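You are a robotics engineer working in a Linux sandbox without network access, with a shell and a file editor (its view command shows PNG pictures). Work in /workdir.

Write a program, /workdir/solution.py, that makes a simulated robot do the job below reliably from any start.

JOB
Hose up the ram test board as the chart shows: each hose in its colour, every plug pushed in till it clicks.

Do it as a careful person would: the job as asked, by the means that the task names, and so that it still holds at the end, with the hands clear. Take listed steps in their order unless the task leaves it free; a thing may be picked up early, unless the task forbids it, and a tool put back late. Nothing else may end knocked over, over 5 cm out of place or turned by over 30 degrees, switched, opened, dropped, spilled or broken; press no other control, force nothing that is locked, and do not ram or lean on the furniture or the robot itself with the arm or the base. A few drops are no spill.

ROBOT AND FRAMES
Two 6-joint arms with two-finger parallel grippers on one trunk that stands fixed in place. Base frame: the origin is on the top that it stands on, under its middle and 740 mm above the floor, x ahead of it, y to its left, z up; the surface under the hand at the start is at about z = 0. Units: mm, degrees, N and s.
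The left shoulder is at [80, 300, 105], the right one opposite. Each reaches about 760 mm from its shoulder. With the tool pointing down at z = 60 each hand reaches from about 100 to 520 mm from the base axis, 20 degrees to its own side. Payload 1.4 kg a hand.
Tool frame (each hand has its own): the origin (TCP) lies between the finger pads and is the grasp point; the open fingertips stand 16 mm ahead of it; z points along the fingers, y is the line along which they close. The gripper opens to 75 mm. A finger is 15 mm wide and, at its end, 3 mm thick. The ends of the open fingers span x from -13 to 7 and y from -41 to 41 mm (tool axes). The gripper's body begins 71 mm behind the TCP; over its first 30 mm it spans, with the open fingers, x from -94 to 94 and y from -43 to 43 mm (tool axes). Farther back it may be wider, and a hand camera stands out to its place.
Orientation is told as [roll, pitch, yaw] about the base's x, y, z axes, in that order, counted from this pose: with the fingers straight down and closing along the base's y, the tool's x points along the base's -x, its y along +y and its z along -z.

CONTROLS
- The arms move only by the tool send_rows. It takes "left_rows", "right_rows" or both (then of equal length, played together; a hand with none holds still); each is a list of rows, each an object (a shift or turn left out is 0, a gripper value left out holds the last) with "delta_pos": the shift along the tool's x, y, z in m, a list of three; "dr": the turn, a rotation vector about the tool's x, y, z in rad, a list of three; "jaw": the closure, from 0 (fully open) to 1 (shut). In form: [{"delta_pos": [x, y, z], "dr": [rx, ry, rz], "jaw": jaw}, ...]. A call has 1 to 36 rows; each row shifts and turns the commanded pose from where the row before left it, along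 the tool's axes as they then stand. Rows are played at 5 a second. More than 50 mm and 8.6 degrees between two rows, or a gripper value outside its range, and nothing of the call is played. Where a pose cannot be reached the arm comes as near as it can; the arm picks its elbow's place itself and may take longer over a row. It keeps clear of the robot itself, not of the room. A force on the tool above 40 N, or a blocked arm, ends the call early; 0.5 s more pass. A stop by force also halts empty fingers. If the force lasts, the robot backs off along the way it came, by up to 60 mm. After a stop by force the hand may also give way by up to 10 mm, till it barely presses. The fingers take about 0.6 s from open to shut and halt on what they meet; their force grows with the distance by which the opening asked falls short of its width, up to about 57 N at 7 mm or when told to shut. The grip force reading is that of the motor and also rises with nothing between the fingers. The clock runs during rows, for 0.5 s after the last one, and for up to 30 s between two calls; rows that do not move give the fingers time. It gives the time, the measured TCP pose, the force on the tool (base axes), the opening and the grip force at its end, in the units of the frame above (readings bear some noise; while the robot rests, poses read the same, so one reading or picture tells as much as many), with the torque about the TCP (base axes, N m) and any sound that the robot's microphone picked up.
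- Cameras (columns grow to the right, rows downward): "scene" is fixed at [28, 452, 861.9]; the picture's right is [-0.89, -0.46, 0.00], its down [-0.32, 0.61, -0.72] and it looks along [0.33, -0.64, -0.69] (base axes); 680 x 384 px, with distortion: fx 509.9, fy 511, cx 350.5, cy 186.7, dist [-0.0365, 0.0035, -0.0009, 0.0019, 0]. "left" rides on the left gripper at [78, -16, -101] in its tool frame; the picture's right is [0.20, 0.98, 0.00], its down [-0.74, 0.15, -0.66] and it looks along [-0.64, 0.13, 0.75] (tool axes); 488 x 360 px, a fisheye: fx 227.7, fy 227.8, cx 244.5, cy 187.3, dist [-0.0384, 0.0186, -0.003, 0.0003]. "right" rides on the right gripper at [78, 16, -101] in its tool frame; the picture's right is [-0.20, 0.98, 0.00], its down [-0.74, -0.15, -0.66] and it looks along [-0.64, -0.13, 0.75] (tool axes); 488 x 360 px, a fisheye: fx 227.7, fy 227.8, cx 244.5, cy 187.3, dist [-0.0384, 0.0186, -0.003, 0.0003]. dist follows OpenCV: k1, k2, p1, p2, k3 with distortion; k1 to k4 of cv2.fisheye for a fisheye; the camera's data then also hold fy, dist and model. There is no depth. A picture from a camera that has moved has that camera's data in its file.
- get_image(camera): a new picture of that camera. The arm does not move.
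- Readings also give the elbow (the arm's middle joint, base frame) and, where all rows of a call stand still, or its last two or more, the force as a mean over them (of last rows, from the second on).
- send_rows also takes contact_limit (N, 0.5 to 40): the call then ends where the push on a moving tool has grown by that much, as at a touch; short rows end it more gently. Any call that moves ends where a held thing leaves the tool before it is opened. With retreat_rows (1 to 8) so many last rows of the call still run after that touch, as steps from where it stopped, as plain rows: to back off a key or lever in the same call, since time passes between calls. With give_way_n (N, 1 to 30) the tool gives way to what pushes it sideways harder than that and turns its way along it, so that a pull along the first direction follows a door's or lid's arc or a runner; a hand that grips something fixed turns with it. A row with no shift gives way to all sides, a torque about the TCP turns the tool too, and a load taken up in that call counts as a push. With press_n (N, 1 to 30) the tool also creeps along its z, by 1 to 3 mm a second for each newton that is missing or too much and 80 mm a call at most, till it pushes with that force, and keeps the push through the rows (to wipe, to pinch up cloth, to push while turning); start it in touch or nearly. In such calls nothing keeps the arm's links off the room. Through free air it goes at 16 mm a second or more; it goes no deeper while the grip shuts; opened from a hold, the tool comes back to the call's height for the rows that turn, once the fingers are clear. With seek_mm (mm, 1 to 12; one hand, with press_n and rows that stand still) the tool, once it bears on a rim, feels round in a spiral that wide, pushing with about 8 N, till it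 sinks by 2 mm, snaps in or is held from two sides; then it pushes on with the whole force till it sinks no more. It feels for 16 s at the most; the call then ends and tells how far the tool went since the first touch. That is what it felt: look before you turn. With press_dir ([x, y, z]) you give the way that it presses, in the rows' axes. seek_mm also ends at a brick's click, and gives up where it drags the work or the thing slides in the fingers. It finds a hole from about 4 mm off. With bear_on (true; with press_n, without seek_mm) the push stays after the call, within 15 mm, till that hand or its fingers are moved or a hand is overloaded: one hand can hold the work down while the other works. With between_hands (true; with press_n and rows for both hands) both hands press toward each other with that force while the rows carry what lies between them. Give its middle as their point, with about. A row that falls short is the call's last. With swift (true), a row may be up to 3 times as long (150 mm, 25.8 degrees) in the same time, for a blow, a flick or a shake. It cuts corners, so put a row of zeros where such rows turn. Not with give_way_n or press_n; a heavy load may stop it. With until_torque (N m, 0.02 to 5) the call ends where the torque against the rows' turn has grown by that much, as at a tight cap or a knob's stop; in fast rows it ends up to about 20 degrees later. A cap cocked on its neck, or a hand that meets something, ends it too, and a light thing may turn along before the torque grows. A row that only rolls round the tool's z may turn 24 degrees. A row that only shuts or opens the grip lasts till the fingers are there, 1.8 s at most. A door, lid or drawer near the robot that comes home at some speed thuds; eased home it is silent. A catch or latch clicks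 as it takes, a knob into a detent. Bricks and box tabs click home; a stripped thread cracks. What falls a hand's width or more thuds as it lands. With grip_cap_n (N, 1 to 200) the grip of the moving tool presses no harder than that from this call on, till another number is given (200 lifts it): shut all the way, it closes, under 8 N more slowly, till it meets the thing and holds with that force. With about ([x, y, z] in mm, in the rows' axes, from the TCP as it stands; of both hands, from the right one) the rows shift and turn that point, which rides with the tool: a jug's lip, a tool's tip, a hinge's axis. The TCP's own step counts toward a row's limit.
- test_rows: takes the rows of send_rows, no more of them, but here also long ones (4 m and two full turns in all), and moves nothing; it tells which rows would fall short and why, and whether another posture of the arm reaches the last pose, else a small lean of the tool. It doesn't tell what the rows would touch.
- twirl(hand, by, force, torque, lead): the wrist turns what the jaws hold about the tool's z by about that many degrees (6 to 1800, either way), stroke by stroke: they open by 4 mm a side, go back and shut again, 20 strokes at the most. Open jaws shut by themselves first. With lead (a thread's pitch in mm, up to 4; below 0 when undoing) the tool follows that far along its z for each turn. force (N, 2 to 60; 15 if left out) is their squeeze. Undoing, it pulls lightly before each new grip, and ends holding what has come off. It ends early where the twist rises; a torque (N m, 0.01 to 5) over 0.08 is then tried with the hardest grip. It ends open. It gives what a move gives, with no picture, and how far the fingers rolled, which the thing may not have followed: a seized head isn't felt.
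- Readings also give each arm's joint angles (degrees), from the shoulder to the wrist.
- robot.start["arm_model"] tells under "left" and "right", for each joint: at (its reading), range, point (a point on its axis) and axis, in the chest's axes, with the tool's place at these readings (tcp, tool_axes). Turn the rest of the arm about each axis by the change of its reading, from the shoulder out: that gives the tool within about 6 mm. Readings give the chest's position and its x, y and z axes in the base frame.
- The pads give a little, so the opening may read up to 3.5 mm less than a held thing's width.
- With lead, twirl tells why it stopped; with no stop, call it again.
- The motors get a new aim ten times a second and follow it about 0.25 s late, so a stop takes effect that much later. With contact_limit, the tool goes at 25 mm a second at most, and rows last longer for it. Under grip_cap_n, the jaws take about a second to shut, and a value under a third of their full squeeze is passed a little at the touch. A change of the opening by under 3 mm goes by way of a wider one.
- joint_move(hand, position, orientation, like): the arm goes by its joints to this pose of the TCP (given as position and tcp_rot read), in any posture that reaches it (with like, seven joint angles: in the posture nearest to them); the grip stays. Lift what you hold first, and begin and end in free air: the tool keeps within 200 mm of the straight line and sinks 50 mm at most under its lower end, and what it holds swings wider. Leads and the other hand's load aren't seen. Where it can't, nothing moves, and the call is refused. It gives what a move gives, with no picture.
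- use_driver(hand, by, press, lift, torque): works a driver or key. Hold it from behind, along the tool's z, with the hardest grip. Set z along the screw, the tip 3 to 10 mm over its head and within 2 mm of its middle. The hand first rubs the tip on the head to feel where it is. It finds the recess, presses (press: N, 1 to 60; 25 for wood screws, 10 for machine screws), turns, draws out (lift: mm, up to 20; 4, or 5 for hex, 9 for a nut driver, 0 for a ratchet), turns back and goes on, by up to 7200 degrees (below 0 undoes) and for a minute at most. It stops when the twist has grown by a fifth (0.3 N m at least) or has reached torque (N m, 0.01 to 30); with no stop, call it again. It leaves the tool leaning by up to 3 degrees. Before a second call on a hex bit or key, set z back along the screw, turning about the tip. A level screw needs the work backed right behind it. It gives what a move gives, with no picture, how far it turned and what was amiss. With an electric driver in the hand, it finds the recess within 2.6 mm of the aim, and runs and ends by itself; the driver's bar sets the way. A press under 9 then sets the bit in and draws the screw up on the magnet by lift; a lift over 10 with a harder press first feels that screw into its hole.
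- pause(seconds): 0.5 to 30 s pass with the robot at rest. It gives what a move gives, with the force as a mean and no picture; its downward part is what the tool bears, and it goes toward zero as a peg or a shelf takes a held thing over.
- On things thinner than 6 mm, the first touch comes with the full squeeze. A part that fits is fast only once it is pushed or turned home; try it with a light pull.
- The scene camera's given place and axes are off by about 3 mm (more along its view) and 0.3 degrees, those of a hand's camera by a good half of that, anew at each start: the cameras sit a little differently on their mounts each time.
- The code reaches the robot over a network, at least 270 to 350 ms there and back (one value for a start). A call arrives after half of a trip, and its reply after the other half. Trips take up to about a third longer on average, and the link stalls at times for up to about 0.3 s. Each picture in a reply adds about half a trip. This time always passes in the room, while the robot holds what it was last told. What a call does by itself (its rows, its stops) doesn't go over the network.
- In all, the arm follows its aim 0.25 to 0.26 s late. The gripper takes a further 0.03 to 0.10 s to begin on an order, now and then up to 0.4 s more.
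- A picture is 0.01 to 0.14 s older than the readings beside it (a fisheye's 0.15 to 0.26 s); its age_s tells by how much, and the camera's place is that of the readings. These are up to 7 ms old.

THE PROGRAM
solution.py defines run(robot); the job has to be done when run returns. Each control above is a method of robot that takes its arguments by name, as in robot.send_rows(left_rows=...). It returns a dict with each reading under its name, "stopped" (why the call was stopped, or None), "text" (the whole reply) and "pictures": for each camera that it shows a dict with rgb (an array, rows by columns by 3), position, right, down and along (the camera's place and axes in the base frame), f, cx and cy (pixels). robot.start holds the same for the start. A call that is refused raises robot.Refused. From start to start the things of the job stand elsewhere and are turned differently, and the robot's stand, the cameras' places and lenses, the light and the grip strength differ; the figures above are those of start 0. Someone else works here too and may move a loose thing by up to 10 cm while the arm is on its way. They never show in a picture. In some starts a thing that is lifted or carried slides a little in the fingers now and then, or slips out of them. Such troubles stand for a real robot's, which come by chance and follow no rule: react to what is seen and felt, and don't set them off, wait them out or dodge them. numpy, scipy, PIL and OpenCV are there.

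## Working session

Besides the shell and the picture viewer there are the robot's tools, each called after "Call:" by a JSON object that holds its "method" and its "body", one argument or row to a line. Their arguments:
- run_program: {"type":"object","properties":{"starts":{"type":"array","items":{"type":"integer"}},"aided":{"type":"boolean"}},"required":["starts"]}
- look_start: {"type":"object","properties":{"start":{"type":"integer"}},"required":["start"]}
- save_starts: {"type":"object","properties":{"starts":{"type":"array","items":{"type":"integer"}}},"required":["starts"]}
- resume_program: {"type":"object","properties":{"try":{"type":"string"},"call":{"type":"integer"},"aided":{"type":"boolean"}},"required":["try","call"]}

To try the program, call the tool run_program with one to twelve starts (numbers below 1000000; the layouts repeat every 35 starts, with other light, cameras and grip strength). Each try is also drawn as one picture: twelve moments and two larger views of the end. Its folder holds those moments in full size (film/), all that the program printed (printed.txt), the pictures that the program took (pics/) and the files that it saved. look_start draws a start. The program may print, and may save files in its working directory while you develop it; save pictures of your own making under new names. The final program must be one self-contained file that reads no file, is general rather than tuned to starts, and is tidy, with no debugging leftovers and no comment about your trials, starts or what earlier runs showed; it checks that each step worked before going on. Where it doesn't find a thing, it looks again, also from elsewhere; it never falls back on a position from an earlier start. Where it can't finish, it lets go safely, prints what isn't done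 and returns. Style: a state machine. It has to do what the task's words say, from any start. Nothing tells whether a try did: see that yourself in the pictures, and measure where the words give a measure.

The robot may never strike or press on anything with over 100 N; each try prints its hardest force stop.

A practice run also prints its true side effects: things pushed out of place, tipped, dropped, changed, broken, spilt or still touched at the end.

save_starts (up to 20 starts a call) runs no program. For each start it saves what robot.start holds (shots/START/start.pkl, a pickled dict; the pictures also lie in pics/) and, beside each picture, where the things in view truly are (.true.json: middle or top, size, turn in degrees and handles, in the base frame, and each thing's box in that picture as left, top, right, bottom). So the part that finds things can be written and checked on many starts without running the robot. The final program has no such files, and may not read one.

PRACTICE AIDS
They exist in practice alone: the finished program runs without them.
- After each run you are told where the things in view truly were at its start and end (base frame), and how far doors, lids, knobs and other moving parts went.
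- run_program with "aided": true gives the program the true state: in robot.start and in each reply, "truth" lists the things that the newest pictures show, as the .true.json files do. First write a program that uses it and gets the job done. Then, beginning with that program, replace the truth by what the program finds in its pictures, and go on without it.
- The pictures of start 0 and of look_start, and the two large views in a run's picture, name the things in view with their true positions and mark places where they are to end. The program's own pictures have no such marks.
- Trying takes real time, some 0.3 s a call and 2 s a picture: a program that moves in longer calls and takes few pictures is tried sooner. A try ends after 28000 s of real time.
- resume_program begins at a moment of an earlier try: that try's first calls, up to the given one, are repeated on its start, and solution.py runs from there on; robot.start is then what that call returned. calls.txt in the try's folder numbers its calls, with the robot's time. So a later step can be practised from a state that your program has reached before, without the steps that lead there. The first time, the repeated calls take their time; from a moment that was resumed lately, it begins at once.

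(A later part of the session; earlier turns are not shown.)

```bash
cd /workdir && cat exp/00_dev.py exp/e9.py exp/em.py; cat mk.sh mk_all.sh ed.py; ls
```

```text
import os, time, pickle, re, traceback
np.set_printoptions(precision=1, suppress=True, linewidth=200)
START = int(re.findall(r'start(\d+)', os.getcwd())[-1]) if 'start' in os.getcwd() else 0
LOGF = open('log.txt', 'a'); SPY = None; PICS = {}; T0 = time.time()
def log(*a):
    print(f'[{SPY.n} {SPY.t:.0f}]' if SPY else '', *a, file=LOGF, flush=True)
class Spy:
    def __init__(s, robot):
        global SPY; SPY = s
        s.robot = robot; s.start = robot.start; s.Refused = robot.Refused; s.truth = robot.start.get('truth') or []; s.n = 0; s.t = 0; s.keys = set(robot.start)
    def __getattr__(s, name):
        def call(**kw):
            s.n += 1
            try: r = getattr(s.robot, name)(**kw)
            except s.Refused as e: log('   REFUSED', name, str(e)[:200]); raise
            s.t = r.get('t') or s.t
            if r.get('truth'): s.truth = r['truth']
            new = {k: r[k] for k in r if k not in s.keys and 'joints allow' not in k and k != 'taken' and 'mean force' not in k and 'stop' not in k and 'first touch' not in k and str(r[k]) != 'snap'}
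            if new or r.get('stopped') and 'seek_mm' not in kw: log('   call', name, (r.get('stopped') or '')[:90], str(new)[:300])
            s.last = r
            return r
        return call
def plugs(colour=''):
    return sorted([t for t in SPY.truth if t['name'].endswith('hose plug') and t['name'].startswith(colour)], key=lambda t: t['centre'][0])
def brief(ps): return [([int(v) for v in t['centre']], int(t['yaw']), t['tilt']) for t in ps]
_look = Rig.look; TAG = ['']
def look(self, hand, reach=12):
    p = _look(self, hand, reach)
    PICS[SPY.n] = dict({k: v for k, v in p.__dict__.items() if k not in ('rgb', 'shares')}, tag=TAG[0], x=self.survey.x.copy(), truth=SPY.truth, mounts=self.survey.mounts)
    p.n = SPY.n; pickle.dump(PICS, open('pics.pkl', 'wb'))
    a = self.arms[hand]
    if p.ports and np.abs(self.survey.wobble / Survey.WOBBLE).max() > 2.5 or TAG[0] == 'calibrate' and not p.ports: log('look', hand, TAG[0], p.ports, self.survey.x[:3], self.survey.wobble if p.ports else '', 'lag', a.joints() - a.aim)
    return p
Rig.look = look
def explain(rig, joints):
    out = []
    for hand, q in joints.items():
        c, r, room, T = arm_shape(hand, q, rig.arms[hand].reading('opening')); o = OTHER[hand]
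        oc, orad, _, _ = arm_shape(o, joints.get(o, rig.arms[o].goal()), rig.arms[o].reading('opening'))
        for name, d in (('hard', rig.room.hard(c[:-2]) - r[:-2]), ('arm', ball_distance(c[:-2], oc, orad) - r[:-2]), ('soft', rig.room.soft(c[:-2]) - r[:-2]), ('own', ball_distance(c[:HAND], c[HAND + NEAR_LINKS + 1:], r[HAND + NEAR_LINKS + 1:]) - r[:HAND])):
            if d.min() < 15: out.append(f'{name} {d.min():.0f}@{d.argmin()}')
        out.append(f'{hand} {q.round()} tcp {T[:3, 3].round()} slack {slack(q):.0f};')
    shapes = {h: arm_shape(h, joints.get(h, a.goal()), a.reading('opening')) for h, a in rig.arms.items()}
    return ' '.join(out) + f' crowd {rig.crowding(joints):.2f} hose {rig.hose_crowding(joints, shapes, False):.2f} cramp {max(cramp(h, q, shapes[h]) for h, q in joints.items()):.2f}'
_route = Rig.route
def route(self, goals):
    try: way = _route(self, goals)
    except Setback:
        log('NO ROUTE from', explain(self, {h: self.arms[h].goal() for h in goals}), '\n   to', explain(self, goals))
        import sys; L = sys.exc_info()[2].tb_next.tb_frame.f_locals
        for a, b in zip(L['way'], L['way'][1:]):
            ln = L['line'](a, b); t = L['tight'](ln, 0); log('   edge', len(ln), explain(self, dict(zip(goals, ln[t.argmax()]))))
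        raise
    Q = {h: np.concatenate([np.linspace(a[h], b[h], 15) for a, b in zip(way, way[1:])]) for h in goals}; t = self.crowding(Q); i = t.argmax()
    if t[i] > max(0.55, t[0] + 0.05, t[-1] + 0.05): log('   tight way', TAG[0], f'{i}/{len(t)} ends {t[0]:.2f} {t[-1]:.2f}', explain(self, {h: q[i] for h, q in Q.items()}))
    return way
Rig.route = route

JOB = None
def parts_of(job): return dict(job=job, rig=job.rig, survey=job.survey, room=job.room, left=job.arms['left'], right=job.arms['right'])
def snapshot(job, name):
    D = {k: {a: v for a, v in o.__dict__.items() if a not in ('rig', 'arms', 'survey', 'room', 'robot')} for k, o in parts_of(job).items()}
    D['rig']['state'] = {k: v for k, v in job.rig.state.items() if k != 'pictures'}
    for k in ('seats', 'hung'):
        v = D['job'][k]; D['job'][k] = v and ([tuple(s) for s in v] if k == 'seats' else tuple(v))
    pickle.dump((name, D, SPY.t, SPY.truth), open(f'snap_{SPY.n}.pkl', 'wb'))
def restore(robot, run, n):
    name, D, t, truth = pickle.load(open(f'/workdir/runs/{run}/snap_{n}.pkl', 'rb'))
    robot.start = pickle.load(open('/workdir/shots/0/start.pkl', 'rb')); job = Job(robot); robot.keys |= set(robot.start); robot.n = n; robot.t = t; robot.truth = truth
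    for k, o in parts_of(job).items(): o.__dict__.update(D[k])
    job.seats = job.seats and [Seat(*s) for s in job.seats]; job.hung = job.hung and Hung(*job.hung)
    FOOT.update({h: job.survey.foot(h, job.survey.x) for h in SIDE})
    first = [getattr(job, name)]; decide = job.decide
    def once(): return first.pop() if first else decide()
    once.__name__ = 'decide'; job.decide = once
    return job
def main(robot, limit=1e9, patience=6, resume=None):
    global JOB, PATIENCE, LIMIT
    robot = Spy(robot); job = JOB = restore(robot, *resume) if resume else Job(robot)
    PATIENCE = patience; LIMIT = limit + robot.t
    try: job.run()
    except TimeoutError: pass
    except Exception: log(traceback.format_exc())
    log('END left', len(job.hoses), 'real', round(time.time() - T0), 'cpu', round(time.process_time()))
def traced(name):
    f = getattr(Job, name)
    def g(self, *a, **k):
        TAG[0] = name; t = time.process_time()
        if name not in ('plan', 'find_board', 'calibrate'): snapshot(self, name)
        if name not in ('search', 'plan'): log('STATE', name, self.hoses[0] if self.hoses else '', self.holders(), self.room.anchor or '')
        try: return f(self, *a, **k)
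        except (Setback, SPY.Refused) as e: log('  SETBACK', name, str(e)[:150], 'line', [fr.lineno for fr in traceback.extract_tb(e.__traceback__)][1:], [fr.name for fr in traceback.extract_tb(e.__traceback__)][2:]); raise
    g.__name__ = name; setattr(Job, name, g)
for _n in 'find_board calibrate plan search pick hand_over lift_clear let_go plug_first plug_second lay_down retake unplug check finish'.split(): traced(_n)
def near_truth(plug):
    c = along(plug, 21); ps = plugs()
    if not ps: return ''
    t = min(ps, key=lambda t: norm(c - t['centre'])); return f"truth {t['name'][:5]} {np.array(t['centre']) - c} tilt {t['tilt']} yaw {t['yaw']}"
_inspect = Job.inspect
def inspect(self, hand, guess, radius):
    log('  inspect', hand, along(guess, 21), f'hd {heading(guess[:3, 2]):.0f}')
    try: plug, pictures = _inspect(self, hand, guess, radius)
    except Setback: log('  lost; truth', brief(plugs(self.colour))); raise
    log('  found', along(plug, 21), 'off', along(plug, 21) - along(guess, 21), f'hd {heading(plug[:3, 2]):.0f} tilt {np.degrees(np.arccos(plug[2, 2])):.0f} scores', [round(float(score_of([p], self.colour, plug)), 2) for p in pictures], near_truth(plug))
    for p in pictures: PICS[p.n]['plug'] = plug
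    if self.rig.dangling: P = self.held(); log(f'  held {P[:3, 3]} x_z {P[2, 0]:.2f} rise {np.degrees(np.arcsin(P[2, 2])):.0f} drift', (plug[:3, 3] - hanging(P)[0]) @ about(2, heading(leaning(P))))
    return plug, pictures
Job.inspect = inspect
_refine = refine
def refine(pictures, colour, plug, level=False):
    out = _refine(pictures, colour, plug, level)
    if len(pictures) == 4 or len(pictures) == 1 and TAG[0] == 'pick': PICS[pictures[-1].n]['plug'] = out; log('  exact', along(out, 21) - along(plug, 21), f'{np.degrees(norm(out[:3, 2] - plug[:3, 2])):.1f}', [round(float(score_of([p], colour, out)), 2) for p in pictures])
    return out
_take = Job.take
def take(self, hand, plug, pictures, tool, opening):
    try: _take(self, hand, plug, pictures, tool, opening)
    finally:
        a = self.arms[hand]; T = a.tool()
        log('  take', hand, 'op', a.reading('opening'), f'hd {heading(T[:3, 1]) - 90:.0f}', '' if a.grip is None else f'slant {slant_of(a.grip):.0f} at {along(a.grip, BITE)} tipz {apply(T, [[-13, 0, 16], [7, 0, 16]])[:, 2].min():.1f} crowd {self.rig.crowding({hand: a.goal()}, reaching=True):.2f}')
        if a.grip is not None and len(self.holders()) == 2 and TAG[0] == 'hand_over':
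            o = self.arms[OTHER[hand]]; P = o.tool() @ o.grip; log(f'  twist {130 * self.twist_cost(o.hand, P, heading(T[:3, 2])) ** .5:.0f} holder at {P[:3, 3]} rise {np.degrees(np.arcsin(P[2, 2])):.0f} hd {heading(P[:3, 2]):.0f}')
Job.take = take
def tipstate(arm, truth=False):
    port = JOB.survey.port(JOB.seat(arm.hand).port); P = arm.tool() @ arm.grip; R = about(2, heading(arm.tool()[:3, 2]))
    s = f"{(P[:3, 3] - port) @ R} lean {np.degrees(P[:3, 2] @ R)[:2]} op {arm.reading('opening')} {SPY.last.get('heard') or ''}"
    if truth and plugs():
        SPY.get_image(camera=arm.hand); t = min(plugs(), key=lambda t: norm(along(P, 21) - t['centre'])); s += f" truth {(t['centre'] - along(P, 21)) @ R} z {t['centre'][2]} tilt {t['tilt']}"
    return s
_feel, _push, _sync = Arm.feel, Arm.push, Arm.sync
def feel(self, plug, radius, rows):
    log('  PORT', JOB.seat(self.hand).port, self.hand, f'hd {heading(self.tool()[:3, 2]):.0f} slant {slant_of(self.grip):.0f} hover', tipstate(self, True), '|', explain(self.rig, {self.hand: self.goal()}))
    _feel(self, plug, radius, rows); log('   felt', radius, tipstate(self))
def push(self, plug, force, tilt):
    _push(self, plug, force, tilt); log('   push', force, tipstate(self, 'snap' not in str(SPY.last.get('heard'))))
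def sync(self):
    was, q, t = self.adrift, self.joints(), SPY.t; _sync(self)
    if was: log('   sync', self.hand, self.joints() - q, round(SPY.t - t, 1))
Arm.feel, Arm.push, Arm.sync = feel, push, sync

_jaws = Arm.jaws
def jaws(self, opening):
    out = _jaws(self, opening)
    if not opening and not PLUG_GRIP < out < MORE_THAN_PLUG:
        SPY.get_image(camera=self.hand); T = self.tool(); log('  closure', out, 'truth in tool', [(apply(inv(T), t['centre']).round(), t['name'][:4]) for t in plugs() if norm(t['centre'] - T[:3, 3]) < 70])
    return out
Arm.jaws = jaws
_choose = Rig.choose
def choose(self, poses, cost, limit=0.7, **options):
    out = _choose(self, poses, cost, limit, **options)
    import sys; who = sys._getframe(1).f_code.co_name
    if out[0] is None and who in ('stations', 'meeting', 'approach', 'hoist', 'view', 'rest') + WATCH:
        if not len(cost): log('  NO CANDIDATES', who); return out
        J = {h: inverse(h, T if T.ndim == 4 else T[:, None]) for h, T in poses.items()}; sl = np.min([slack(q).min(1) for q in J.values()], 0); ok = np.flatnonzero(sl > 10 - 8 * limit)[:1500]
        if not len(ok): log('  NO CHOICE', who, 'best slack', sl.max().round(1), {h: q[sl.argmax()][slack(q[sl.argmax()]).argmin()] for h, q in J.items()}); return out
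        t = self.crowding({h: q[ok] for h, q in J.items()}, **options); i = t.max(1).argmin()
        log('  NO CHOICE', who, len(ok), t[i].round(2).tolist(), explain(self, {h: q[ok[i], t[i].argmax()] for h, q in J.items()}))
    return out
Rig.choose = choose; WATCH = ()

_make_plan = make_plan
def make_plan(rig, hoses, colours):
    order, seats = _make_plan(rig, hoses, colours)
    log('PLAN', [h[1] for h in order], [f'{s.hand} {s.port} hd {HEADINGS[s.costs.min(1).argmin()]:.0f} c {s.costs.min():.1f}' for s in seats]); return order, seats
_trace = trace; HOSE = [None]
def trace(pictures, colour, plug):
    HOSE[0] = out = _trace(pictures, colour, plug)
    for p in pictures: PICS[p.n]['hose'] = out
    return out
_approach = Job.approach
def approach(self, hand, plug, costs, opening):
    steps, cost = _approach(self, hand, plug, costs, opening)
    if steps is not None:
        b = hand_balls(hand, 40.); log(f'  approach cost {cost:.1f} clear {ball_distance(apply(inv(steps[2]), HOSE[0]), b[:, :3], b[:, 3]).min() - 3:.0f} bulge {norm(apply(inv(plug), HOSE[0][-1])[:2]):.0f} slant {slant_of(inv(steps[2]) @ plug):.0f} tight {self.rig.crowding({hand: inverse(hand, steps)}, reaching=True, opening=opening).max():.2f}')
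    return steps, cost
Job.approach = approach
_stations = Job.stations
def stations(self, hand, grip, steps, costs):
    st, wait = _stations(self, hand, grip, steps, costs); o = self.arms[OTHER[hand]]; P = forward(o.hand, wait) @ o.grip; H = st[2] @ grip
    log(f'  wait at {(P[:3, 3] - H[:3, 3]) @ H[:3, :3]} axis {P[:3, 2] @ H[:3, :3]} tension {tension(st[:3] @ grip, P[None] + 0 * st[:3]).max():.2f}', explain(self.rig, {hand: inverse(hand, st[2]), o.hand: wait})); return st, wait
Job.stations = stations
_is_bare = is_bare
def is_bare(picture, port):
    out = _is_bare(picture, port); i = norm(apply(JOB.survey.board(), PORT_POINTS) - port).argmin()
    if out != JOB.room.free[i]: log('   port', list(PORTS)[i], 'BARE' if out else 'free but not seen so')
    return out
_play = Rig.play; DQ = []
def play(self, paths, opening=None, **options):
    n = {h: len(a.barred) for h, a in self.arms.items()}
    try: _play(self, paths, opening, **options)
    except Setback:
        for h in paths:
            if len(self.arms[h].barred) > n[h] or 'force' in (SPY.last.get('stopped') or '') or 'block' in (SPY.last.get('stopped') or ''):
                log('   CUT', explain(self, {h: self.arms[h].goal()}), 'path', paths[h][::max(len(paths[h]) // 4, 1)].round().tolist(), 'other', self.arms[OTHER[h]].goal(), 'F', self.arms[h].reading('force'))
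        raise
    for h in paths: a = self.arms[h]; DQ.append((h, a.joints(), a.aim, a.reading('force'), a.reading('moment')))
    pickle.dump(DQ, open('dq.pkl', 'wb'))
    if SPY.t > LIMIT: raise TimeoutError
Rig.play = play; LIMIT = 1e9

def run(robot): main(robot, 2500, 20)

def run(robot): main(robot, 4000, 12)
#!/bin/bash
cd /workdir; cat lib/*.py exp/00_dev.py exp/$1.py > solution.py; python3 -c "import ast;ast.parse(open('solution.py').read())"
#!/bin/bash
cd /workdir; echo "$@" | tr ' ' '\n' | OMP_NUM_THREADS=1 OPENBLAS_NUM_THREADS=1 xargs -P2 -I{} sh -c 'python3 mock.py {} > /tmp/mock{}.out 2>&1'
for s in "$@"; do echo "$s: $(grep -h 'hoses known' /tmp/mock$s.out) $(grep -E 'STATE' /tmp/mock_start$s/log.txt | grep -v -E 'calibrate|find_board' | awk '{print $4}' | sed 's/hand_over/H/;s/pick/p/;s/plug_first/1/;s/plug_second/2/;s/let_go/LG/;s/lift_clear/LC/;s/lay_down/LD/;s/finish/F/;s/unplug/UP/;s/retake/RT/;s/check/C/' | tr -d '\n') $(tail -1 /tmp/mock_start$s/log.txt)"; grep SETBACK /tmp/mock_start$s/log.txt | cut -d' ' -f5- | cut -c1-110| sort | uniq -c; done
def sub(path, old, new, count=1):
    path='/workdir/'+path; s=open(path).read(); assert old in s, (path, old); open(path,'w').write(s.replace(old,new,count))
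def swap(path, start, end, new):
    path='/workdir/'+path; s=open(path).read(); a=s.index(start); b=s.index(end,a) if end else len(s); open(path,'w').write(s[:a]+new+s[b:])
calib.pkl
dev.py
ed.py
exp
groups.pkl
groups2.pkl
hv.py
hw.py
k0.py
k1.py
k2.py
k3.py
lib
mk.sh
mk_all.sh
mock.py
mock_extra.py
mont.py
obs13.pkl
pics
ports0.py
q.py
q10.py
q11.py
q12.py
q13.py
q14.py
q15.py
q16.py
q17.py
q18.py
q19.py
q2.py
q20.py
q21.py
q22.py
q23.py
q24.py
q25.py
q26.py
q27.py
q28.py
q3.py
q30.py
q31.py
q32.py
q33.py
q34.py
q35.py
q36.py
q37.py
q38.py
q39.py
q4.py
q40.py
q41.py
q42.py
q43.py
q44.py
q45.py
q46.py
q47.py
q48.py
q5.py
q50.py
q51.py
q52.py
q6.py
q7.py
q8.py
q9.py
runs
shots
snap.py
solution.py
src
st.py
st2.py
start0
t1.py
t2.py
t3.py
t4.py
t5.py
t6.py
t7.py
t8.py
t9.py
topview.py
view
```

```bash
cd /workdir && cat q43.py q44.py; for s in 98 112 69; do echo == $s; grep -E "PLAN|STATE|SETBACK" runs/019_start$s/log.txt | cut -c1-170 | head -48; done
```

```text
from dev import *
import time
class Rb:
    class Refused(Exception): pass
    start=pickle.load(open('/workdir/shots/0/start.pkl','rb'))
for B in [(385,30),(235,-120),(235,-170),(235,-20),(285,-170),(385,-270),(385,-220),(335,-220),(385,-70),(385,-120),(335,-120),(335,-170)]:
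    rig=Rig(Rb); rig.survey.x[:2]=B; rig.room.board_found()
    for a in rig.arms.values(): a.doubt=0
    hoses=list(HOSES); t=time.time(); print(B)
    while hoses:
        hoses,seats=make_plan(rig,hoses,{h[0] for h in hoses}); s=''
        for k,seat in enumerate(seats):
            i,j=np.unravel_index(seat.costs.argmin(),seat.costs.shape); st=seat_steps(rig.room,seat.port,grip_at(SLANTS))[i,j]; sh=arm_shape(seat.hand,inverse(seat.hand,st),20.)
            soft=(rig.room.soft(sh.centres[:,:-2])-sh.radii[:-2]); 
            s+=f'{seat.hand:5} {seat.port:5} hd {HEADINGS[i]:4.0f} sl {SLANTS[j]:.0f} c {seat.costs.min():4.1f} phi {wrap(HEADINGS[i]-heading(rig.survey.port(seats[1-k].port)-rig.survey.port(seat.port))):4.0f} soft {soft.min():4.0f}@{soft.min(0).argmin():2d} | '
        print('   ',s); rig.room.links=rig.room.links+[hoses.pop(0)[1:]]
    print('   ',round(time.time()-t,1))
from dev import *
class Rb:
    class Refused(Exception): pass
    start=pickle.load(open('/workdir/shots/0/start.pkl','rb'))
def rig_for(B,links):
    rig=Rig(Rb); rig.survey.x[:2]=B; rig.room.board_found(); rig.room.links=links
    for a in rig.arms.values(): a.doubt=0
    return rig
def terms(rig,hand,port,hd,sl,op=20.):
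    g=grip_at(np.array([sl])); st=seat_steps(rig.room,port,g)[list(HEADINGS).index(hd),0]; q=inverse(hand,st); sh=arm_shape(hand,q,op)
    hard=rig.room.hard(sh.centres[:,:-2])-sh.radii[:-2]; soft=rig.room.soft(sh.centres[:,:-2])-sh.radii[:-2]; pr=q[2]+18*bending(hand,q[2],g[0])
    print(hand,port,hd,sl,'hard',(1-hard/sh.room[:-2]).max(1),hard.argmin(1),'soft',soft.min(1),'cramp',cramp(hand,q,sh),'press',cramp(hand,pr,arm_shape(hand,pr,13.)).round(2),q[2].round(),pr.round())
if __name__=='__main__':
    rig=rig_for((230,-120),[('OUT','P'),('TAIL2','A2')])
    for sl in (55.,57.5,58.,58.5,61.): 
        for op in (20.,13.5): terms(rig,'left','B2',-75.,sl,op)
    c=seat_costs(rig,'left','B2',grip_at(SLANTS)); print(np.c_[HEADINGS,c][c.min(1)<50])
    rig=rig_for((242,-22),[('OUT','P'),('TAIL2','A2'),('TAIL1','A1')])
    c=seat_costs(rig,'right','B1',grip_at(SLANTS)); print(np.c_[HEADINGS,c][c.min(1)<50])
    for op in (20.,13.5): terms(rig,'right','B1',100.,61.,op)
== 98
[0 0] STATE find_board ('black', 'OUT', 'P') [] 
[4 14] STATE calibrate ('black', 'OUT', 'P') [] 
[21 66] STATE calibrate ('black', 'OUT', 'P') [] 
[39 130] PLAN ['NOSE2', 'TAIL2', 'TAIL1', 'NOSE1', 'OUT'] ['right NOSE2 hd 55 c 2.1', 'left B2 hd -75 c 0.5']
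[43 146] STATE pick ('orange', 'NOSE2', 'B2') [] 
[55 187] STATE hand_over ('orange', 'NOSE2', 'B2') ['right'] 
[67 241] STATE plug_first ('orange', 'NOSE2', 'B2') ['left', 'right'] 
[78 281] STATE plug_second ('orange', 'NOSE2', 'B2') ['left'] NOSE2
[90 322] PLAN ['TAIL2', 'TAIL1', 'NOSE1', 'OUT'] ['left TAIL2 hd -75 c 0.5', 'left A2 hd -65 c 1.4']
[90 322] STATE pick ('blue', 'TAIL2', 'A2') [] 
[101 362] STATE hand_over ('blue', 'TAIL2', 'A2') ['left'] 
[113 412] STATE plug_first ('blue', 'TAIL2', 'A2') ['left', 'right'] 
[125 454] STATE lay_down ('blue', 'TAIL2', 'A2') ['right'] TAIL2
[131 488] STATE retake ('blue', 'TAIL2', 'A2') [] TAIL2
[140 524]   SETBACK retake the blue plug is not where it was expected line [1755, 1744, 1926, 1466] ['take_standing', 'inspect', 'inspect']
[140 524] STATE retake ('blue', 'TAIL2', 'A2') [] TAIL2
[148 550]   SETBACK retake the blue plug is not where it was expected line [1755, 1744, 1926, 1466] ['take_standing', 'inspect', 'inspect']
[148 550] STATE retake ('blue', 'TAIL2', 'A2') [] TAIL2
[156 575]   SETBACK retake the blue plug is not where it was expected line [1755, 1744, 1926, 1466] ['take_standing', 'inspect', 'inspect']
[156 575] STATE unplug ('blue', 'TAIL2', 'A2') [] TAIL2
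[156 575] PLAN ['TAIL2', 'TAIL1', 'NOSE1', 'OUT'] ['left TAIL2 hd -75 c 0.5', 'left A2 hd -65 c 1.4']
[169 623] STATE hand_over ('blue', 'TAIL2', 'A2') ['left'] 
[182 675] STATE plug_first ('blue', 'TAIL2', 'A2') ['left', 'right'] 
[194 718] STATE lay_down ('blue', 'TAIL2', 'A2') ['right'] TAIL2
[200 748] STATE retake ('blue', 'TAIL2', 'A2') [] TAIL2
[209 782]   SETBACK retake the blue plug is not where it was expected line [1755, 1744, 1926, 1466] ['take_standing', 'inspect', 'inspect']
[209 782] STATE retake ('blue', 'TAIL2', 'A2') [] TAIL2
[217 808]   SETBACK retake the blue plug is not where it was expected line [1755, 1744, 1926, 1466] ['take_standing', 'inspect', 'inspect']
[217 808] STATE retake ('blue', 'TAIL2', 'A2') [] TAIL2
[225 833]   SETBACK retake the blue plug is not where it was expected line [1755, 1744, 1926, 1466] ['take_standing', 'inspect', 'inspect']
[225 833] STATE unplug ('blue', 'TAIL2', 'A2') [] TAIL2
[225 833] PLAN ['TAIL2', 'TAIL1', 'NOSE1', 'OUT'] ['left TAIL2 hd -75 c 0.5', 'left A2 hd -65 c 1.4']
[238 879] STATE hand_over ('blue', 'TAIL2', 'A2') ['left'] 
[251 930] STATE plug_first ('blue', 'TAIL2', 'A2') ['left', 'right'] 
[263 974] STATE lay_down ('blue', 'TAIL2', 'A2') ['right'] TAIL2
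[271 1020] STATE retake ('blue', 'TAIL2', 'A2') [] TAIL2
[281 1061]   SETBACK retake the blue plug is not where it was expected line [1755, 1744, 1926, 1466] ['take_standing', 'inspect', 'inspect']
[281 1061] STATE retake ('blue', 'TAIL2', 'A2') [] TAIL2
[289 1089]   SETBACK retake the blue plug is not where it was expected line [1755, 1744, 1926, 1466] ['take_standing', 'inspect', 'inspect']
[289 1089] STATE retake ('blue', 'TAIL2', 'A2') [] TAIL2
[297 1117]   SETBACK retake the blue plug is not where it was expected line [1755, 1744, 1926, 1466] ['take_standing', 'inspect', 'inspect']
[297 1117] STATE unplug ('blue', 'TAIL2', 'A2') [] TAIL2
[297 1117] PLAN ['TAIL2', 'TAIL1', 'NOSE1', 'OUT'] ['left TAIL2 hd -75 c 0.5', 'left A2 hd -65 c 1.4']
[310 1167] STATE hand_over ('blue', 'TAIL2', 'A2') ['left'] 
[318 1200]   SETBACK hand_over the blue plug has moved line [1621, 1940, 1488] ['take', 'take']
[318 1200] STATE hand_over ('blue', 'TAIL2', 'A2') ['left'] 
[332 1255] STATE plug_first ('blue', 'TAIL2', 'A2') ['left', 'right'] 
[344 1299] STATE lay_down ('blue', 'TAIL2', 'A2') ['right'] TAIL2
== 112
[0 0] STATE find_board ('black', 'OUT', 'P') [] 
[4 16] STATE calibrate ('black', 'OUT', 'P') [] 
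[20 68] STATE calibrate ('black', 'OUT', 'P') [] 
[38 128] PLAN ['NOSE2', 'TAIL2', 'OUT', 'TAIL1', 'NOSE1'] ['right NOSE2 hd 65 c 1.1', 'left B2 hd -55 c 0.2']
[49 172] STATE pick ('orange', 'NOSE2', 'B2') [] 
[62 228] STATE hand_over ('orange', 'NOSE2', 'B2') ['right'] 
[76 284] STATE let_go ('orange', 'NOSE2', 'B2') ['left', 'right'] 
[82 310] PLAN ['NOSE2', 'TAIL2', 'OUT', 'TAIL1', 'NOSE1'] ['right NOSE2 hd 65 c 1.1', 'left B2 hd -55 c 0.2']
[82 310] STATE hand_over ('orange', 'NOSE2', 'B2') ['left'] 
[95 366] STATE plug_first ('orange', 'NOSE2', 'B2') ['left', 'right'] 
[106 404] STATE plug_second ('orange', 'NOSE2', 'B2') ['left'] NOSE2
[117 442] PLAN ['TAIL2', 'OUT', 'TAIL1', 'NOSE1'] ['left TAIL2 hd -75 c 0.4', 'left A2 hd -65 c 1.4']
[124 484] STATE pick ('blue', 'TAIL2', 'A2') [] 
[137 539] STATE hand_over ('blue', 'TAIL2', 'A2') ['left'] 
[149 588] STATE let_go ('blue', 'TAIL2', 'A2') ['left', 'right'] 
[154 610] PLAN ['TAIL2', 'OUT', 'TAIL1', 'NOSE1'] ['left TAIL2 hd -75 c 0.4', 'left A2 hd -65 c 1.4']
[154 610] STATE hand_over ('blue', 'TAIL2', 'A2') ['right'] 
[168 667] STATE plug_first ('blue', 'TAIL2', 'A2') ['left', 'right'] 
[179 705] STATE lay_down ('blue', 'TAIL2', 'A2') ['right'] TAIL2
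[185 732] STATE retake ('blue', 'TAIL2', 'A2') [] TAIL2
[190 756]   SETBACK retake the plug cannot be reached line [1755, 1747] ['take_standing']
[190 756] STATE retake ('blue', 'TAIL2', 'A2') [] TAIL2
[194 771]   SETBACK retake the plug cannot be reached line [1755, 1747] ['take_standing']
[194 771] STATE retake ('blue', 'TAIL2', 'A2') [] TAIL2
[198 788]   SETBACK retake the plug cannot be reached line [1755, 1747] ['take_standing']
[198 788] STATE unplug ('blue', 'TAIL2', 'A2') [] TAIL2
[198 788] PLAN ['TAIL2', 'OUT', 'TAIL1', 'NOSE1'] ['left TAIL2 hd -75 c 0.4', 'left A2 hd -65 c 1.4']
[212 844] STATE hand_over ('blue', 'TAIL2', 'A2') ['left'] 
[221 883] STATE hand_over ('blue', 'TAIL2', 'A2') ['left'] 
[230 932]   SETBACK hand_over the blue plug has moved line [1621, 1940, 1488] ['take', 'take']
[230 932] STATE hand_over ('blue', 'TAIL2', 'A2') ['left'] 
[237 973] STATE hand_over ('blue', 'TAIL2', 'A2') ['left'] 
[249 1029] STATE plug_first ('blue', 'TAIL2', 'A2') ['left', 'right'] 
[260 1070] STATE lay_down ('blue', 'TAIL2', 'A2') ['right'] TAIL2
[265 1090] STATE retake ('blue', 'TAIL2', 'A2') [] TAIL2
[271 1117]   SETBACK retake the plug cannot be reached line [1755, 1747] ['take_standing']
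[271 1117] STATE retake ('blue', 'TAIL2', 'A2') [] TAIL2
[275 1134]   SETBACK retake the plug cannot be reached line [1755, 1747] ['take_standing']
[275 1134] STATE retake ('blue', 'TAIL2', 'A2') [] TAIL2
[279 1149]   SETBACK retake the plug cannot be reached line [1755, 1747] ['take_standing']
[279 1149] STATE unplug ('blue', 'TAIL2', 'A2') [] TAIL2
[279 1149] PLAN ['TAIL2', 'OUT', 'TAIL1', 'NOSE1'] ['left TAIL2 hd -75 c 0.4', 'left A2 hd -65 c 1.4']
[292 1202] STATE hand_over ('blue', 'TAIL2', 'A2') ['left'] 
[299 1233] STATE hand_over ('blue', 'TAIL2', 'A2') ['left'] 
[312 1289] STATE plug_first ('blue', 'TAIL2', 'A2') ['left', 'right'] 
[381 1580]   SETBACK plug_first the plug does not go into TAIL2 line [1698, 1671] ['push_in']
[381 1580] STATE let_go ('blue', 'TAIL2', 'A2') ['left', 'right'] 
[386 1599] PLAN ['TAIL2', 'OUT', 'TAIL1', 'NOSE1'] ['left TAIL2 hd -115 c 0.7', 'left A2 hd -65 c 1.4']
== 69
[0 0] STATE find_board ('black', 'OUT', 'P') [] 
[4 14] STATE calibrate ('black', 'OUT', 'P') [] 
[21 67] STATE calibrate ('black', 'OUT', 'P') [] 
[38 123] PLAN ['NOSE2', 'TAIL2', 'TAIL1', 'NOSE1', 'OUT'] ['right NOSE2 hd 65 c 1.3', 'left B2 hd -50 c 0.2']
[42 146] STATE pick ('orange', 'NOSE2', 'B2') [] 
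[53 185] STATE hand_over ('orange', 'NOSE2', 'B2') ['right'] 
[66 241] STATE plug_first ('orange', 'NOSE2', 'B2') ['left', 'right'] 
[76 279] STATE plug_second ('orange', 'NOSE2', 'B2') ['left'] NOSE2
[88 319] PLAN ['TAIL2', 'TAIL1', 'NOSE1', 'OUT'] ['left TAIL2 hd -75 c 0.4', 'left A2 hd -65 c 1.4']
[88 319] STATE pick ('blue', 'TAIL2', 'A2') [] 
[101 372] STATE hand_over ('blue', 'TAIL2', 'A2') ['left'] 
[114 420] STATE plug_first ('blue', 'TAIL2', 'A2') ['left', 'right'] 
[126 463] STATE lay_down ('blue', 'TAIL2', 'A2') ['right'] TAIL2
[133 498] STATE retake ('blue', 'TAIL2', 'A2') [] TAIL2
[138 521]   SETBACK retake the plug cannot be reached line [1755, 1747] ['take_standing']
[138 521] STATE retake ('blue', 'TAIL2', 'A2') [] TAIL2
[144 546]   SETBACK retake the plug cannot be reached line [1755, 1747] ['take_standing']
[144 546] STATE retake ('blue', 'TAIL2', 'A2') [] TAIL2
[148 561]   SETBACK retake the plug cannot be reached line [1755, 1747] ['take_standing']
[148 561] STATE unplug ('blue', 'TAIL2', 'A2') [] TAIL2
[148 561] PLAN ['TAIL2', 'TAIL1', 'NOSE1', 'OUT'] ['left TAIL2 hd -75 c 0.4', 'left A2 hd -65 c 1.4']
[161 612] STATE hand_over ('blue', 'TAIL2', 'A2') ['left'] 
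[167 637] STATE hand_over ('blue', 'TAIL2', 'A2') ['left'] 
[181 700] STATE plug_first ('blue', 'TAIL2', 'A2') ['left', 'right'] 
[194 761] STATE lay_down ('blue', 'TAIL2', 'A2') ['right'] TAIL2
[201 791] STATE retake ('blue', 'TAIL2', 'A2') [] TAIL2
[212 834] STATE plug_second ('blue', 'TAIL2', 'A2') ['left'] TAIL2
[223 872] PLAN ['TAIL1', 'NOSE1', 'OUT'] ['left TAIL1 hd -75 c 0.6', 'right A1 hd 10 c 2.4']
[234 922] STATE pick ('blue', 'TAIL1', 'A1') [] 
[247 975] STATE hand_over ('blue', 'TAIL1', 'A1') ['right'] 
[260 1027] STATE let_go ('blue', 'TAIL1', 'A1') ['left', 'right'] 
[260 1027]   SETBACK let_go there is no free way for the arm line [1635, 1095, 1871, 1090] ['travel', 'route', 'route']
[260 1027] STATE let_go ('blue', 'TAIL1', 'A1') ['left', 'right'] 
[265 1078] PLAN ['TAIL1', 'NOSE1', 'OUT'] ['left TAIL1 hd -75 c 0.6', 'right A1 hd 10 c 2.5']
[265 1078] STATE hand_over ('blue', 'TAIL1', 'A1') ['left'] 
[285 1157] STATE plug_first ('blue', 'TAIL1', 'A1') ['left', 'right'] 
[298 1205] STATE plug_second ('blue', 'TAIL1', 'A1') ['right'] TAIL1
[309 1256] PLAN ['NOSE1', 'OUT'] ['right NOSE1 hd 10 c 3.7', 'left B1 hd -15 c 3.3']
[315 1282] STATE pick ('orange', 'NOSE1', 'B1') [] 
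[327 1324] STATE hand_over ('orange', 'NOSE1', 'B1') ['right'] 
[341 1384] STATE let_go ('orange', 'NOSE1', 'B1') ['left', 'right'] 
[341 1384]   SETBACK let_go there is no free way for the arm line [1635, 1095, 1871, 1090] ['travel', 'route', 'route']
[341 1384] STATE let_go ('orange', 'NOSE1', 'B1') ['left', 'right'] 
[341 1384]   SETBACK let_go there is no free way for the arm line [1635, 1095, 1871, 1090] ['travel', 'route', 'route']
[341 1384] STATE let_go ('orange', 'NOSE1', 'B1') ['left', 'right'] 
[346 1435] PLAN ['NOSE1', 'OUT'] ['right NOSE1 hd 10 c 3.7', 'left B1 hd -15 c 3.3']
[346 1435] STATE hand_over ('orange', 'NOSE1', 'B1') ['left'] 
[353 1471] STATE hand_over ('orange', 'NOSE1', 'B1') ['left'] 
```

```bash
cd /workdir && cat q34.py snap.py dev.py; grep -E "PLAN|STATE|SETBACK|port " runs/019_start53/log.txt | cut -c1-170 | head -60
```

```text
from dev import *
run=int(sys.argv[1]); ims=[]
for a in sys.argv[2:]:
    s,ns=a.split(':'); d=rundir(run,int(s))
    fs=sorted(glob.glob(d+'/pics/*.png'),key=lambda f:int(os.path.basename(f).split('_')[0]))[3:]
    by=dict(zip([int(l.split()[0]) for l in open(d+'/calls.txt') if 'get_image' in l],fs))
    for n in map(int,ns.split(',')):
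        k=min(by,key=lambda m:abs(m-n)); ims.append(label(cv2.imread(by[k])[...,::-1].copy(),f'{s}:{k}'))
sheet(ims,3)
from dev import *
class Rb:
    class Refused(Exception): pass
    start=pickle.load(open('/workdir/shots/0/start.pkl','rb'))
def snap(run,start,n):
    name,D,t,truth=pickle.load(open(f'{rundir(run,start)}/snap_{n}.pkl','rb')); job=Job(Rb)
    for k,o in dict(job=job,rig=job.rig,survey=job.survey,room=job.room,left=job.arms['left'],right=job.arms['right']).items(): o.__dict__.update(D[k])
    job.seats=job.seats and [Seat(*s) for s in job.seats]; job.hung=job.hung and Hung(*job.hung)
    FOOT.update({h:job.survey.foot(h,job.survey.x) for h in SIDE}); job.truth=truth
    return job
import json,glob,os,pickle,sys
for f in sorted(glob.glob('/workdir/lib/*.py')): exec(compile(open(f).read(),f,'exec'))
np.set_printoptions(precision=2,suppress=True,linewidth=200)
def load(path):
    d=json.load(open(path[:-4]+'.json')); d['rgb']=cv2.imread(path)[...,::-1].copy(); return Picture(d)
def rundir(run,start=None): return glob.glob(f'/workdir/runs/{run:03d}_start{"*" if start is None else start}')[0]
def pic(run,start,n):
    return load([f for f in glob.glob(rundir(run,start)+'/pics/*.png') if int(os.path.basename(f).split('_')[0])==n][0])
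def save(im,name='a',s=1):
    im=np.clip(im,0,255).astype(np.uint8)
    if s!=1: im=cv2.resize(im,None,fx=s,fy=s,interpolation=cv2.INTER_CUBIC)
    cv2.imwrite(f'/workdir/view/{name}.png',im[...,::-1] if im.ndim==3 else im)
BOARDS={**{k:(230,-120) for k in(7,34)},28:(228,-166),29:(242,-22),8:(284,-169),26:(284,-169),0:(385,-270),30:(385,-270),6:(385,-215),33:(385,-215),18:(340,-226),**{k:(383,-70) for k in(4,21,24,32)},31:(380,-120),**{k:(338,-122) for k in(16,17,25)},1:(336,-166)}
def board_of(s): return BOARDS.get(s%35,(385,30))
def shots(run,start,tag=None):
    d=rundir(run,start); out=[]; woods={h:[] for h in SIDE}
    fs=sorted(glob.glob(d+'/pics/*.png'),key=lambda f:int(os.path.basename(f).split('_')[0]))[3:]
    by=dict(zip([int(l.split()[0]) for l in open(d+'/calls.txt') if 'get_image' in l],fs))
    for n,a in pickle.load(open(d+'/pics.pkl','rb')).items():
        f=by[n]
        p=Picture.__new__(Picture); p.__dict__.update(a); p.n=n; p.rgb=cv2.imread(f)[...,::-1].copy(); out.append(p)
        w=wood_colour(p.rgb); woods[p.hand]+=[w] if w is not None else []; p.gain=WOOD/np.median(woods[p.hand] or [WOOD],0)
    out=[p for p in out if not tag or p.tag.startswith(tag)]
    for p in out: p.shares=shares(p.rgb*p.gain)
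    return out

def draw(im,p,plug,col=(0,255,0),k=1,off=(0,0)):
    a=plug[:3,2]; side=unit(np.cross(a,p.T[:3,3]-plug[:3,3]))
    prof=[(0,2.2),(10,2.2),(10,7.2),(22,7.2),(22,6.5),(38,6.5),(42,3),(65,3)]; pts=[along(plug,s)+u*side for s,u in prof]+[along(plug,s)-u*side for s,u in prof[::-1]]
    cv2.polylines(im,[(((p.project(np.array(pts))-off+.5)*k-.5)*16).astype(np.int32)],True,col,1,cv2.LINE_AA,4)
def crop(p,plug,half=30,k=4,more=()):
    c=p.project(along(plug,30)).round().astype(int); im=cv2.getRectSubPix(p.rgb,(2*half+1,2*half+1),tuple(map(float,c))); im=cv2.resize(im,None,fx=k,fy=k,interpolation=cv2.INTER_CUBIC)
    draw(im,p,plug,k=k,off=c-half)
    for m in more: draw(im,p,m,(255,0,255),k=k,off=c-half)
    return im
def sheet(ims,cols,name='a'):
    ims=list(ims)+[ims[0]*0]*(-len(ims)%cols); save(np.vstack([np.hstack(ims[i:i+cols]) for i in range(0,len(ims),cols)]),name)
def label(im,t): cv2.putText(im,t,(3,14),0,.45,(255,255,0),1,cv2.LINE_AA); return im

def room_of(p):
    S=Survey(p.mounts); S.x=p.x; R=Room(S); R.board_found(); return R
def to_truth(p,s): return np.eye(4)
[0 0] STATE find_board ('black', 'OUT', 'P') [] 
[7 27] STATE calibrate ('black', 'OUT', 'P') [] 
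[24 78] STATE calibrate ('black', 'OUT', 'P') [] 
[41 129] PLAN ['NOSE2', 'TAIL2', 'TAIL1', 'NOSE1', 'OUT'] ['right NOSE2 hd 50 c 1.0', 'left B2 hd -65 c 0.3']
[46 145] STATE pick ('orange', 'NOSE2', 'B2') [] 
[59 192] STATE hand_over ('orange', 'NOSE2', 'B2') ['right'] 
[72 246] STATE plug_first ('orange', 'NOSE2', 'B2') ['left', 'right'] 
[82 280] STATE plug_second ('orange', 'NOSE2', 'B2') ['left'] NOSE2
[92 313] PLAN ['TAIL2', 'TAIL1', 'NOSE1', 'OUT'] ['right TAIL2 hd -55 c 1.6', 'left A2 hd -65 c 1.4']
[92 313] STATE pick ('blue', 'TAIL2', 'A2') [] 
[104 355] STATE hand_over ('blue', 'TAIL2', 'A2') ['left'] 
[116 404] STATE plug_first ('blue', 'TAIL2', 'A2') ['left', 'right'] 
[128 452] STATE plug_second ('blue', 'TAIL2', 'A2') ['left'] TAIL2
[140 500] PLAN ['TAIL1', 'NOSE1', 'OUT'] ['left TAIL1 hd -75 c 0.6', 'right A1 hd -25 c 0.6']
[140 500] STATE pick ('blue', 'TAIL1', 'A1') [] 
[153 550] STATE hand_over ('blue', 'TAIL1', 'A1') ['right'] 
[167 614] STATE plug_first ('blue', 'TAIL1', 'A1') ['left', 'right'] 
[178 652] STATE plug_second ('blue', 'TAIL1', 'A1') ['right'] TAIL1
[190 704] PLAN ['NOSE1', 'OUT'] ['right NOSE1 hd -30 c 0.6', 'left B1 hd -30 c 6.1']
[202 752] STATE pick ('orange', 'NOSE1', 'B1') [] 
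[214 797] STATE hand_over ('orange', 'NOSE1', 'B1') ['right'] 
[226 846]   SETBACK hand_over the orange plug is not where it was expected line [1610, 1926, 1466] ['inspect', 'inspect']
[226 846] STATE lift_clear ('orange', 'NOSE1', 'B1') ['right'] 
[228 855] STATE hand_over ('orange', 'NOSE1', 'B1') ['right'] 
[241 908] STATE let_go ('orange', 'NOSE1', 'B1') ['left', 'right'] 
[241 908]   SETBACK let_go there is no free way for the arm line [1635, 1095, 1871, 1090] ['travel', 'route', 'route']
[241 908] STATE let_go ('orange', 'NOSE1', 'B1') ['left', 'right'] 
[246 956] PLAN ['NOSE1', 'OUT'] ['right NOSE1 hd -30 c 0.6', 'left B1 hd -30 c 6.1']
[246 956] STATE hand_over ('orange', 'NOSE1', 'B1') ['left'] 
[261 1021] STATE plug_first ('orange', 'NOSE1', 'B1') ['left', 'right'] 
[273 1065] STATE plug_second ('orange', 'NOSE1', 'B1') ['left'] NOSE1
[286 1119] PLAN ['OUT'] ['right P hd -15 c 2.7', 'left OUT hd -90 c 0.0']
[286 1119] STATE pick ('black', 'OUT', 'P') [] 
[301 1176] STATE hand_over ('black', 'OUT', 'P') ['right'] 
[314 1236] STATE plug_first ('black', 'OUT', 'P') ['left', 'right'] 
[325 1277] STATE plug_second ('black', 'OUT', 'P') ['left'] P
[337 1323] STATE check  [] 
[346 1346]    port NOSE2 BARE
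[346 1346]   SETBACK check the orange hose has come out line [1799] []
[346 1346] STATE unplug ('orange', 'NOSE2', 'B2') [] B2
[346 1346] PLAN ['NOSE2'] ['right NOSE2 hd 55 c 1.6', 'right B2 hd 45 c 7.1']
[354 1380]   SETBACK unplug there is no place to look from line [1768, 1744, 1926, 1456, 1141] ['take_standing', 'inspect', 'inspect', 'view']
[354 1380] STATE unplug ('orange', 'NOSE2', 'B2') [] B2
[354 1380] PLAN ['NOSE2'] ['right NOSE2 hd 55 c 1.6', 'right B2 hd 45 c 7.1']
[362 1404]   SETBACK unplug the orange plug is not where it was expected line [1768, 1744, 1926, 1466] ['take_standing', 'inspect', 'inspect']
[362 1404] STATE unplug ('orange', 'NOSE2', 'B2') [] B2
[362 1404] PLAN ['NOSE2'] ['right NOSE2 hd 55 c 1.6', 'right B2 hd 45 c 7.1']
[368 1421]   SETBACK unplug there is no place to look from line [1768, 1744, 1926, 1456, 1141] ['take_standing', 'inspect', 'inspect', 'view']
[368 1421] STATE unplug ('orange', 'NOSE2', 'B2') [] B2
[368 1421] PLAN ['NOSE2'] ['right NOSE2 hd 55 c 1.6', 'right B2 hd 45 c 7.1']
[382 1474] STATE hand_over ('orange', 'NOSE2', 'B2') ['left'] 
[394 1520] STATE plug_first ('orange', 'NOSE2', 'B2') ['left', 'right'] 
[408 1580] STATE lay_down ('orange', 'NOSE2', 'B2') ['left'] NOSE2
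[409 1584]   SETBACK lay_down there is no place to put the plug down line [1734] []
[409 1584] STATE lay_down ('orange', 'NOSE2', 'B2') ['left'] NOSE2
[409 1584]   SETBACK lay_down there is no place to put the plug down line [1734] []
[409 1584] STATE unplug ('orange', 'NOSE2', 'B2') ['left'] NOSE2
[409 1584] PLAN ['NOSE2'] ['right NOSE2 hd 55 c 1.6', 'right B2 hd 45 c 7.1']
[421 1634] STATE let_go ('orange', 'NOSE2', 'B2') ['left', 'right'] 
[425 1651] PLAN ['NOSE2'] ['right NOSE2 hd 55 c 1.6', 'right B2 hd 45 c 7.1']
```

```bash
cd /workdir && for d in runs/01[5-9]_start*; do s=${d##*start}; l=$((s%35)); case $l in 7|34|28|29|8|26|18) echo "== $d layout $l: $(tail -1 $d/log.txt)"; grep -E "PLAN" $d/log.txt | cut -d']' -f3- | uniq | head -6 | tr '\n' ' '; echo; grep -c -i "pop" $d/log.txt;; esac; done
```

```text
== runs/016_start42 layout 7: [363 1401] END left 3 real 3669 cpu 148

0
== runs/016_start43 layout 8: [350 1294] END left 4 real 3264 cpu 174

1
== runs/016_start64 layout 29: [260 999] END left 5 real 2213 cpu 175

0
== runs/017_start7 layout 7: [43 383] mapped 1025 755

0
== runs/018_start77 layout 7: [427 1738] END left 0 real 3409 cpu 287
 ['left OUT hd -105 c 0.0', 'right P hd 120 c 2.1']  ['right TAIL2 hd 75 c 1.1', 'left A2 hd -25 c 0.9']  ['left TAIL1 hd -115 c 1.0', 'right A1 hd 10 c 3.4']  ['right NOSE2 hd 65 c 1.2', 'left B2 hd -75 c 6.7']  ['right NOSE2 hd 65 c 1.2', 'left B2 hd -75 c 6.8']  ['right B1 hd 5 c 7.6', 'left NOSE1 hd -110 c 0.0'] 
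0
== runs/018_start78 layout 8: [336 1352] END left 0 real 2503 cpu 179
 ['right NOSE2 hd 55 c 1.0', 'left B2 hd -55 c 0.2']  ['right TAIL2 hd -50 c 6.0', 'left A2 hd -65 c 1.4']  ['left TAIL1 hd -75 c 0.6', 'right A1 hd -5 c 1.5']  ['right NOSE1 hd -30 c 1.5', 'left B1 hd -25 c 3.5']  ['left OUT hd -90 c 0.0', 'right P hd 0 c 3.2'] 
0
== runs/018_start98 layout 28: [468 1903] END left 3 real 3746 cpu 247
 ['right NOSE2 hd 55 c 2.1', 'left B2 hd -70 c 0.5']  ['right TAIL2 hd 70 c 6.6', 'left A2 hd -65 c 1.4']  ['right NOSE1 hd 10 c 2.7', 'left B1 hd -35 c 2.2']  ['left OUT hd -95 c 0.0', 'right P hd 10 c 3.7']  ['right TAIL1 hd 75 c 6.0', 'left A1 hd -15 c 3.5'] 
3
== runs/018_start99 layout 29: [439 1864] END left 0 real 3194 cpu 336
 ['right NOSE2 hd 90 c 0.5', 'left B2 hd -65 c 0.3']  ['left TAIL2 hd -75 c 0.4', 'right A2 hd 15 c 3.3']  ['left OUT hd -100 c 1.4', 'right P hd 45 c 0.2']  ['left TAIL1 hd -75 c 1.6', 'right A1 hd 35 c 2.8']  ['left TAIL1 hd -75 c 1.6', 'right A1 hd 35 c 2.6']  ['right B1 hd 25 c 5.2', 'left NOSE1 hd -95 c 0.1'] 
0
== runs/019_start112 layout 7: [617 2503] END left 4 real 5080 cpu 327
 ['right NOSE2 hd 65 c 1.1', 'left B2 hd -55 c 0.2']  ['left TAIL2 hd -75 c 0.4', 'left A2 hd -65 c 1.4']  ['left TAIL2 hd -115 c 0.7', 'left A2 hd -65 c 1.4']  ['left TAIL2 hd -115 c 0.6', 'left A2 hd -65 c 1.4'] 
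4
== runs/019_start134 layout 29: [501 2014] END left 0 real 3715 cpu 343
 ['left OUT hd -100 c 1.3', 'right P hd 45 c 0.1']  ['right NOSE2 hd 90 c 0.6', 'left B2 hd -65 c 0.3']  ['right NOSE2 hd 90 c 0.5', 'left B2 hd -65 c 0.3']  ['left TAIL2 hd -75 c 0.5', 'right A2 hd 15 c 3.3']  ['left OUT hd -100 c 1.4', 'right P hd 45 c 0.2']  ['left TAIL1 hd -75 c 1.6', 'right A1 hd 35 c 3.0'] 
0
== runs/019_start53 layout 18: [552 2154] END left 1 real 4343 cpu 323
 ['right NOSE2 hd 50 c 1.0', 'left B2 hd -65 c 0.3']  ['right TAIL2 hd -55 c 1.6', 'left A2 hd -65 c 1.4']  ['left TAIL1 hd -75 c 0.6', 'right A1 hd -25 c 0.6']  ['right NOSE1 hd -30 c 0.6', 'left B1 hd -30 c 6.1']  ['right P hd -15 c 2.7', 'left OUT hd -90 c 0.0']  ['right NOSE2 hd 55 c 1.6', 'right B2 hd 45 c 7.1'] 
6
== runs/019_start61 layout 26: [322 1333] END left 0 real 2682 cpu 185
 ['right NOSE2 hd 55 c 1.0', 'left B2 hd -55 c 0.2']  ['right TAIL2 hd -50 c 3.3', 'left A2 hd -65 c 1.4']  ['left TAIL1 hd -75 c 0.6', 'right A1 hd -10 c 0.5']  ['right NOSE1 hd -30 c 1.0', 'left B1 hd -25 c 4.6']  ['left OUT hd -90 c 0.0', 'right P hd 0 c 3.0'] 
0
== runs/019_start69 layout 34: [489 2010] END left 0 real 3977 cpu 392
 ['right NOSE2 hd 65 c 1.3', 'left B2 hd -50 c 0.2']  ['left TAIL2 hd -75 c 0.4', 'left A2 hd -65 c 1.4']  ['left TAIL1 hd -75 c 0.6', 'right A1 hd 10 c 2.4']  ['left TAIL1 hd -75 c 0.6', 'right A1 hd 10 c 2.5']  ['right NOSE1 hd 10 c 3.7', 'left B1 hd -15 c 3.3']  ['left P hd -50 c 2.4', 'right OUT hd 45 c 5.8'] 
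1
== runs/019_start98 layout 28: [576 2187] END left 4 real 3824 cpu 267
 ['right NOSE2 hd 55 c 2.1', 'left B2 hd -75 c 0.5']  ['left TAIL2 hd -75 c 0.5', 'left A2 hd -65 c 1.4'] 
6
```

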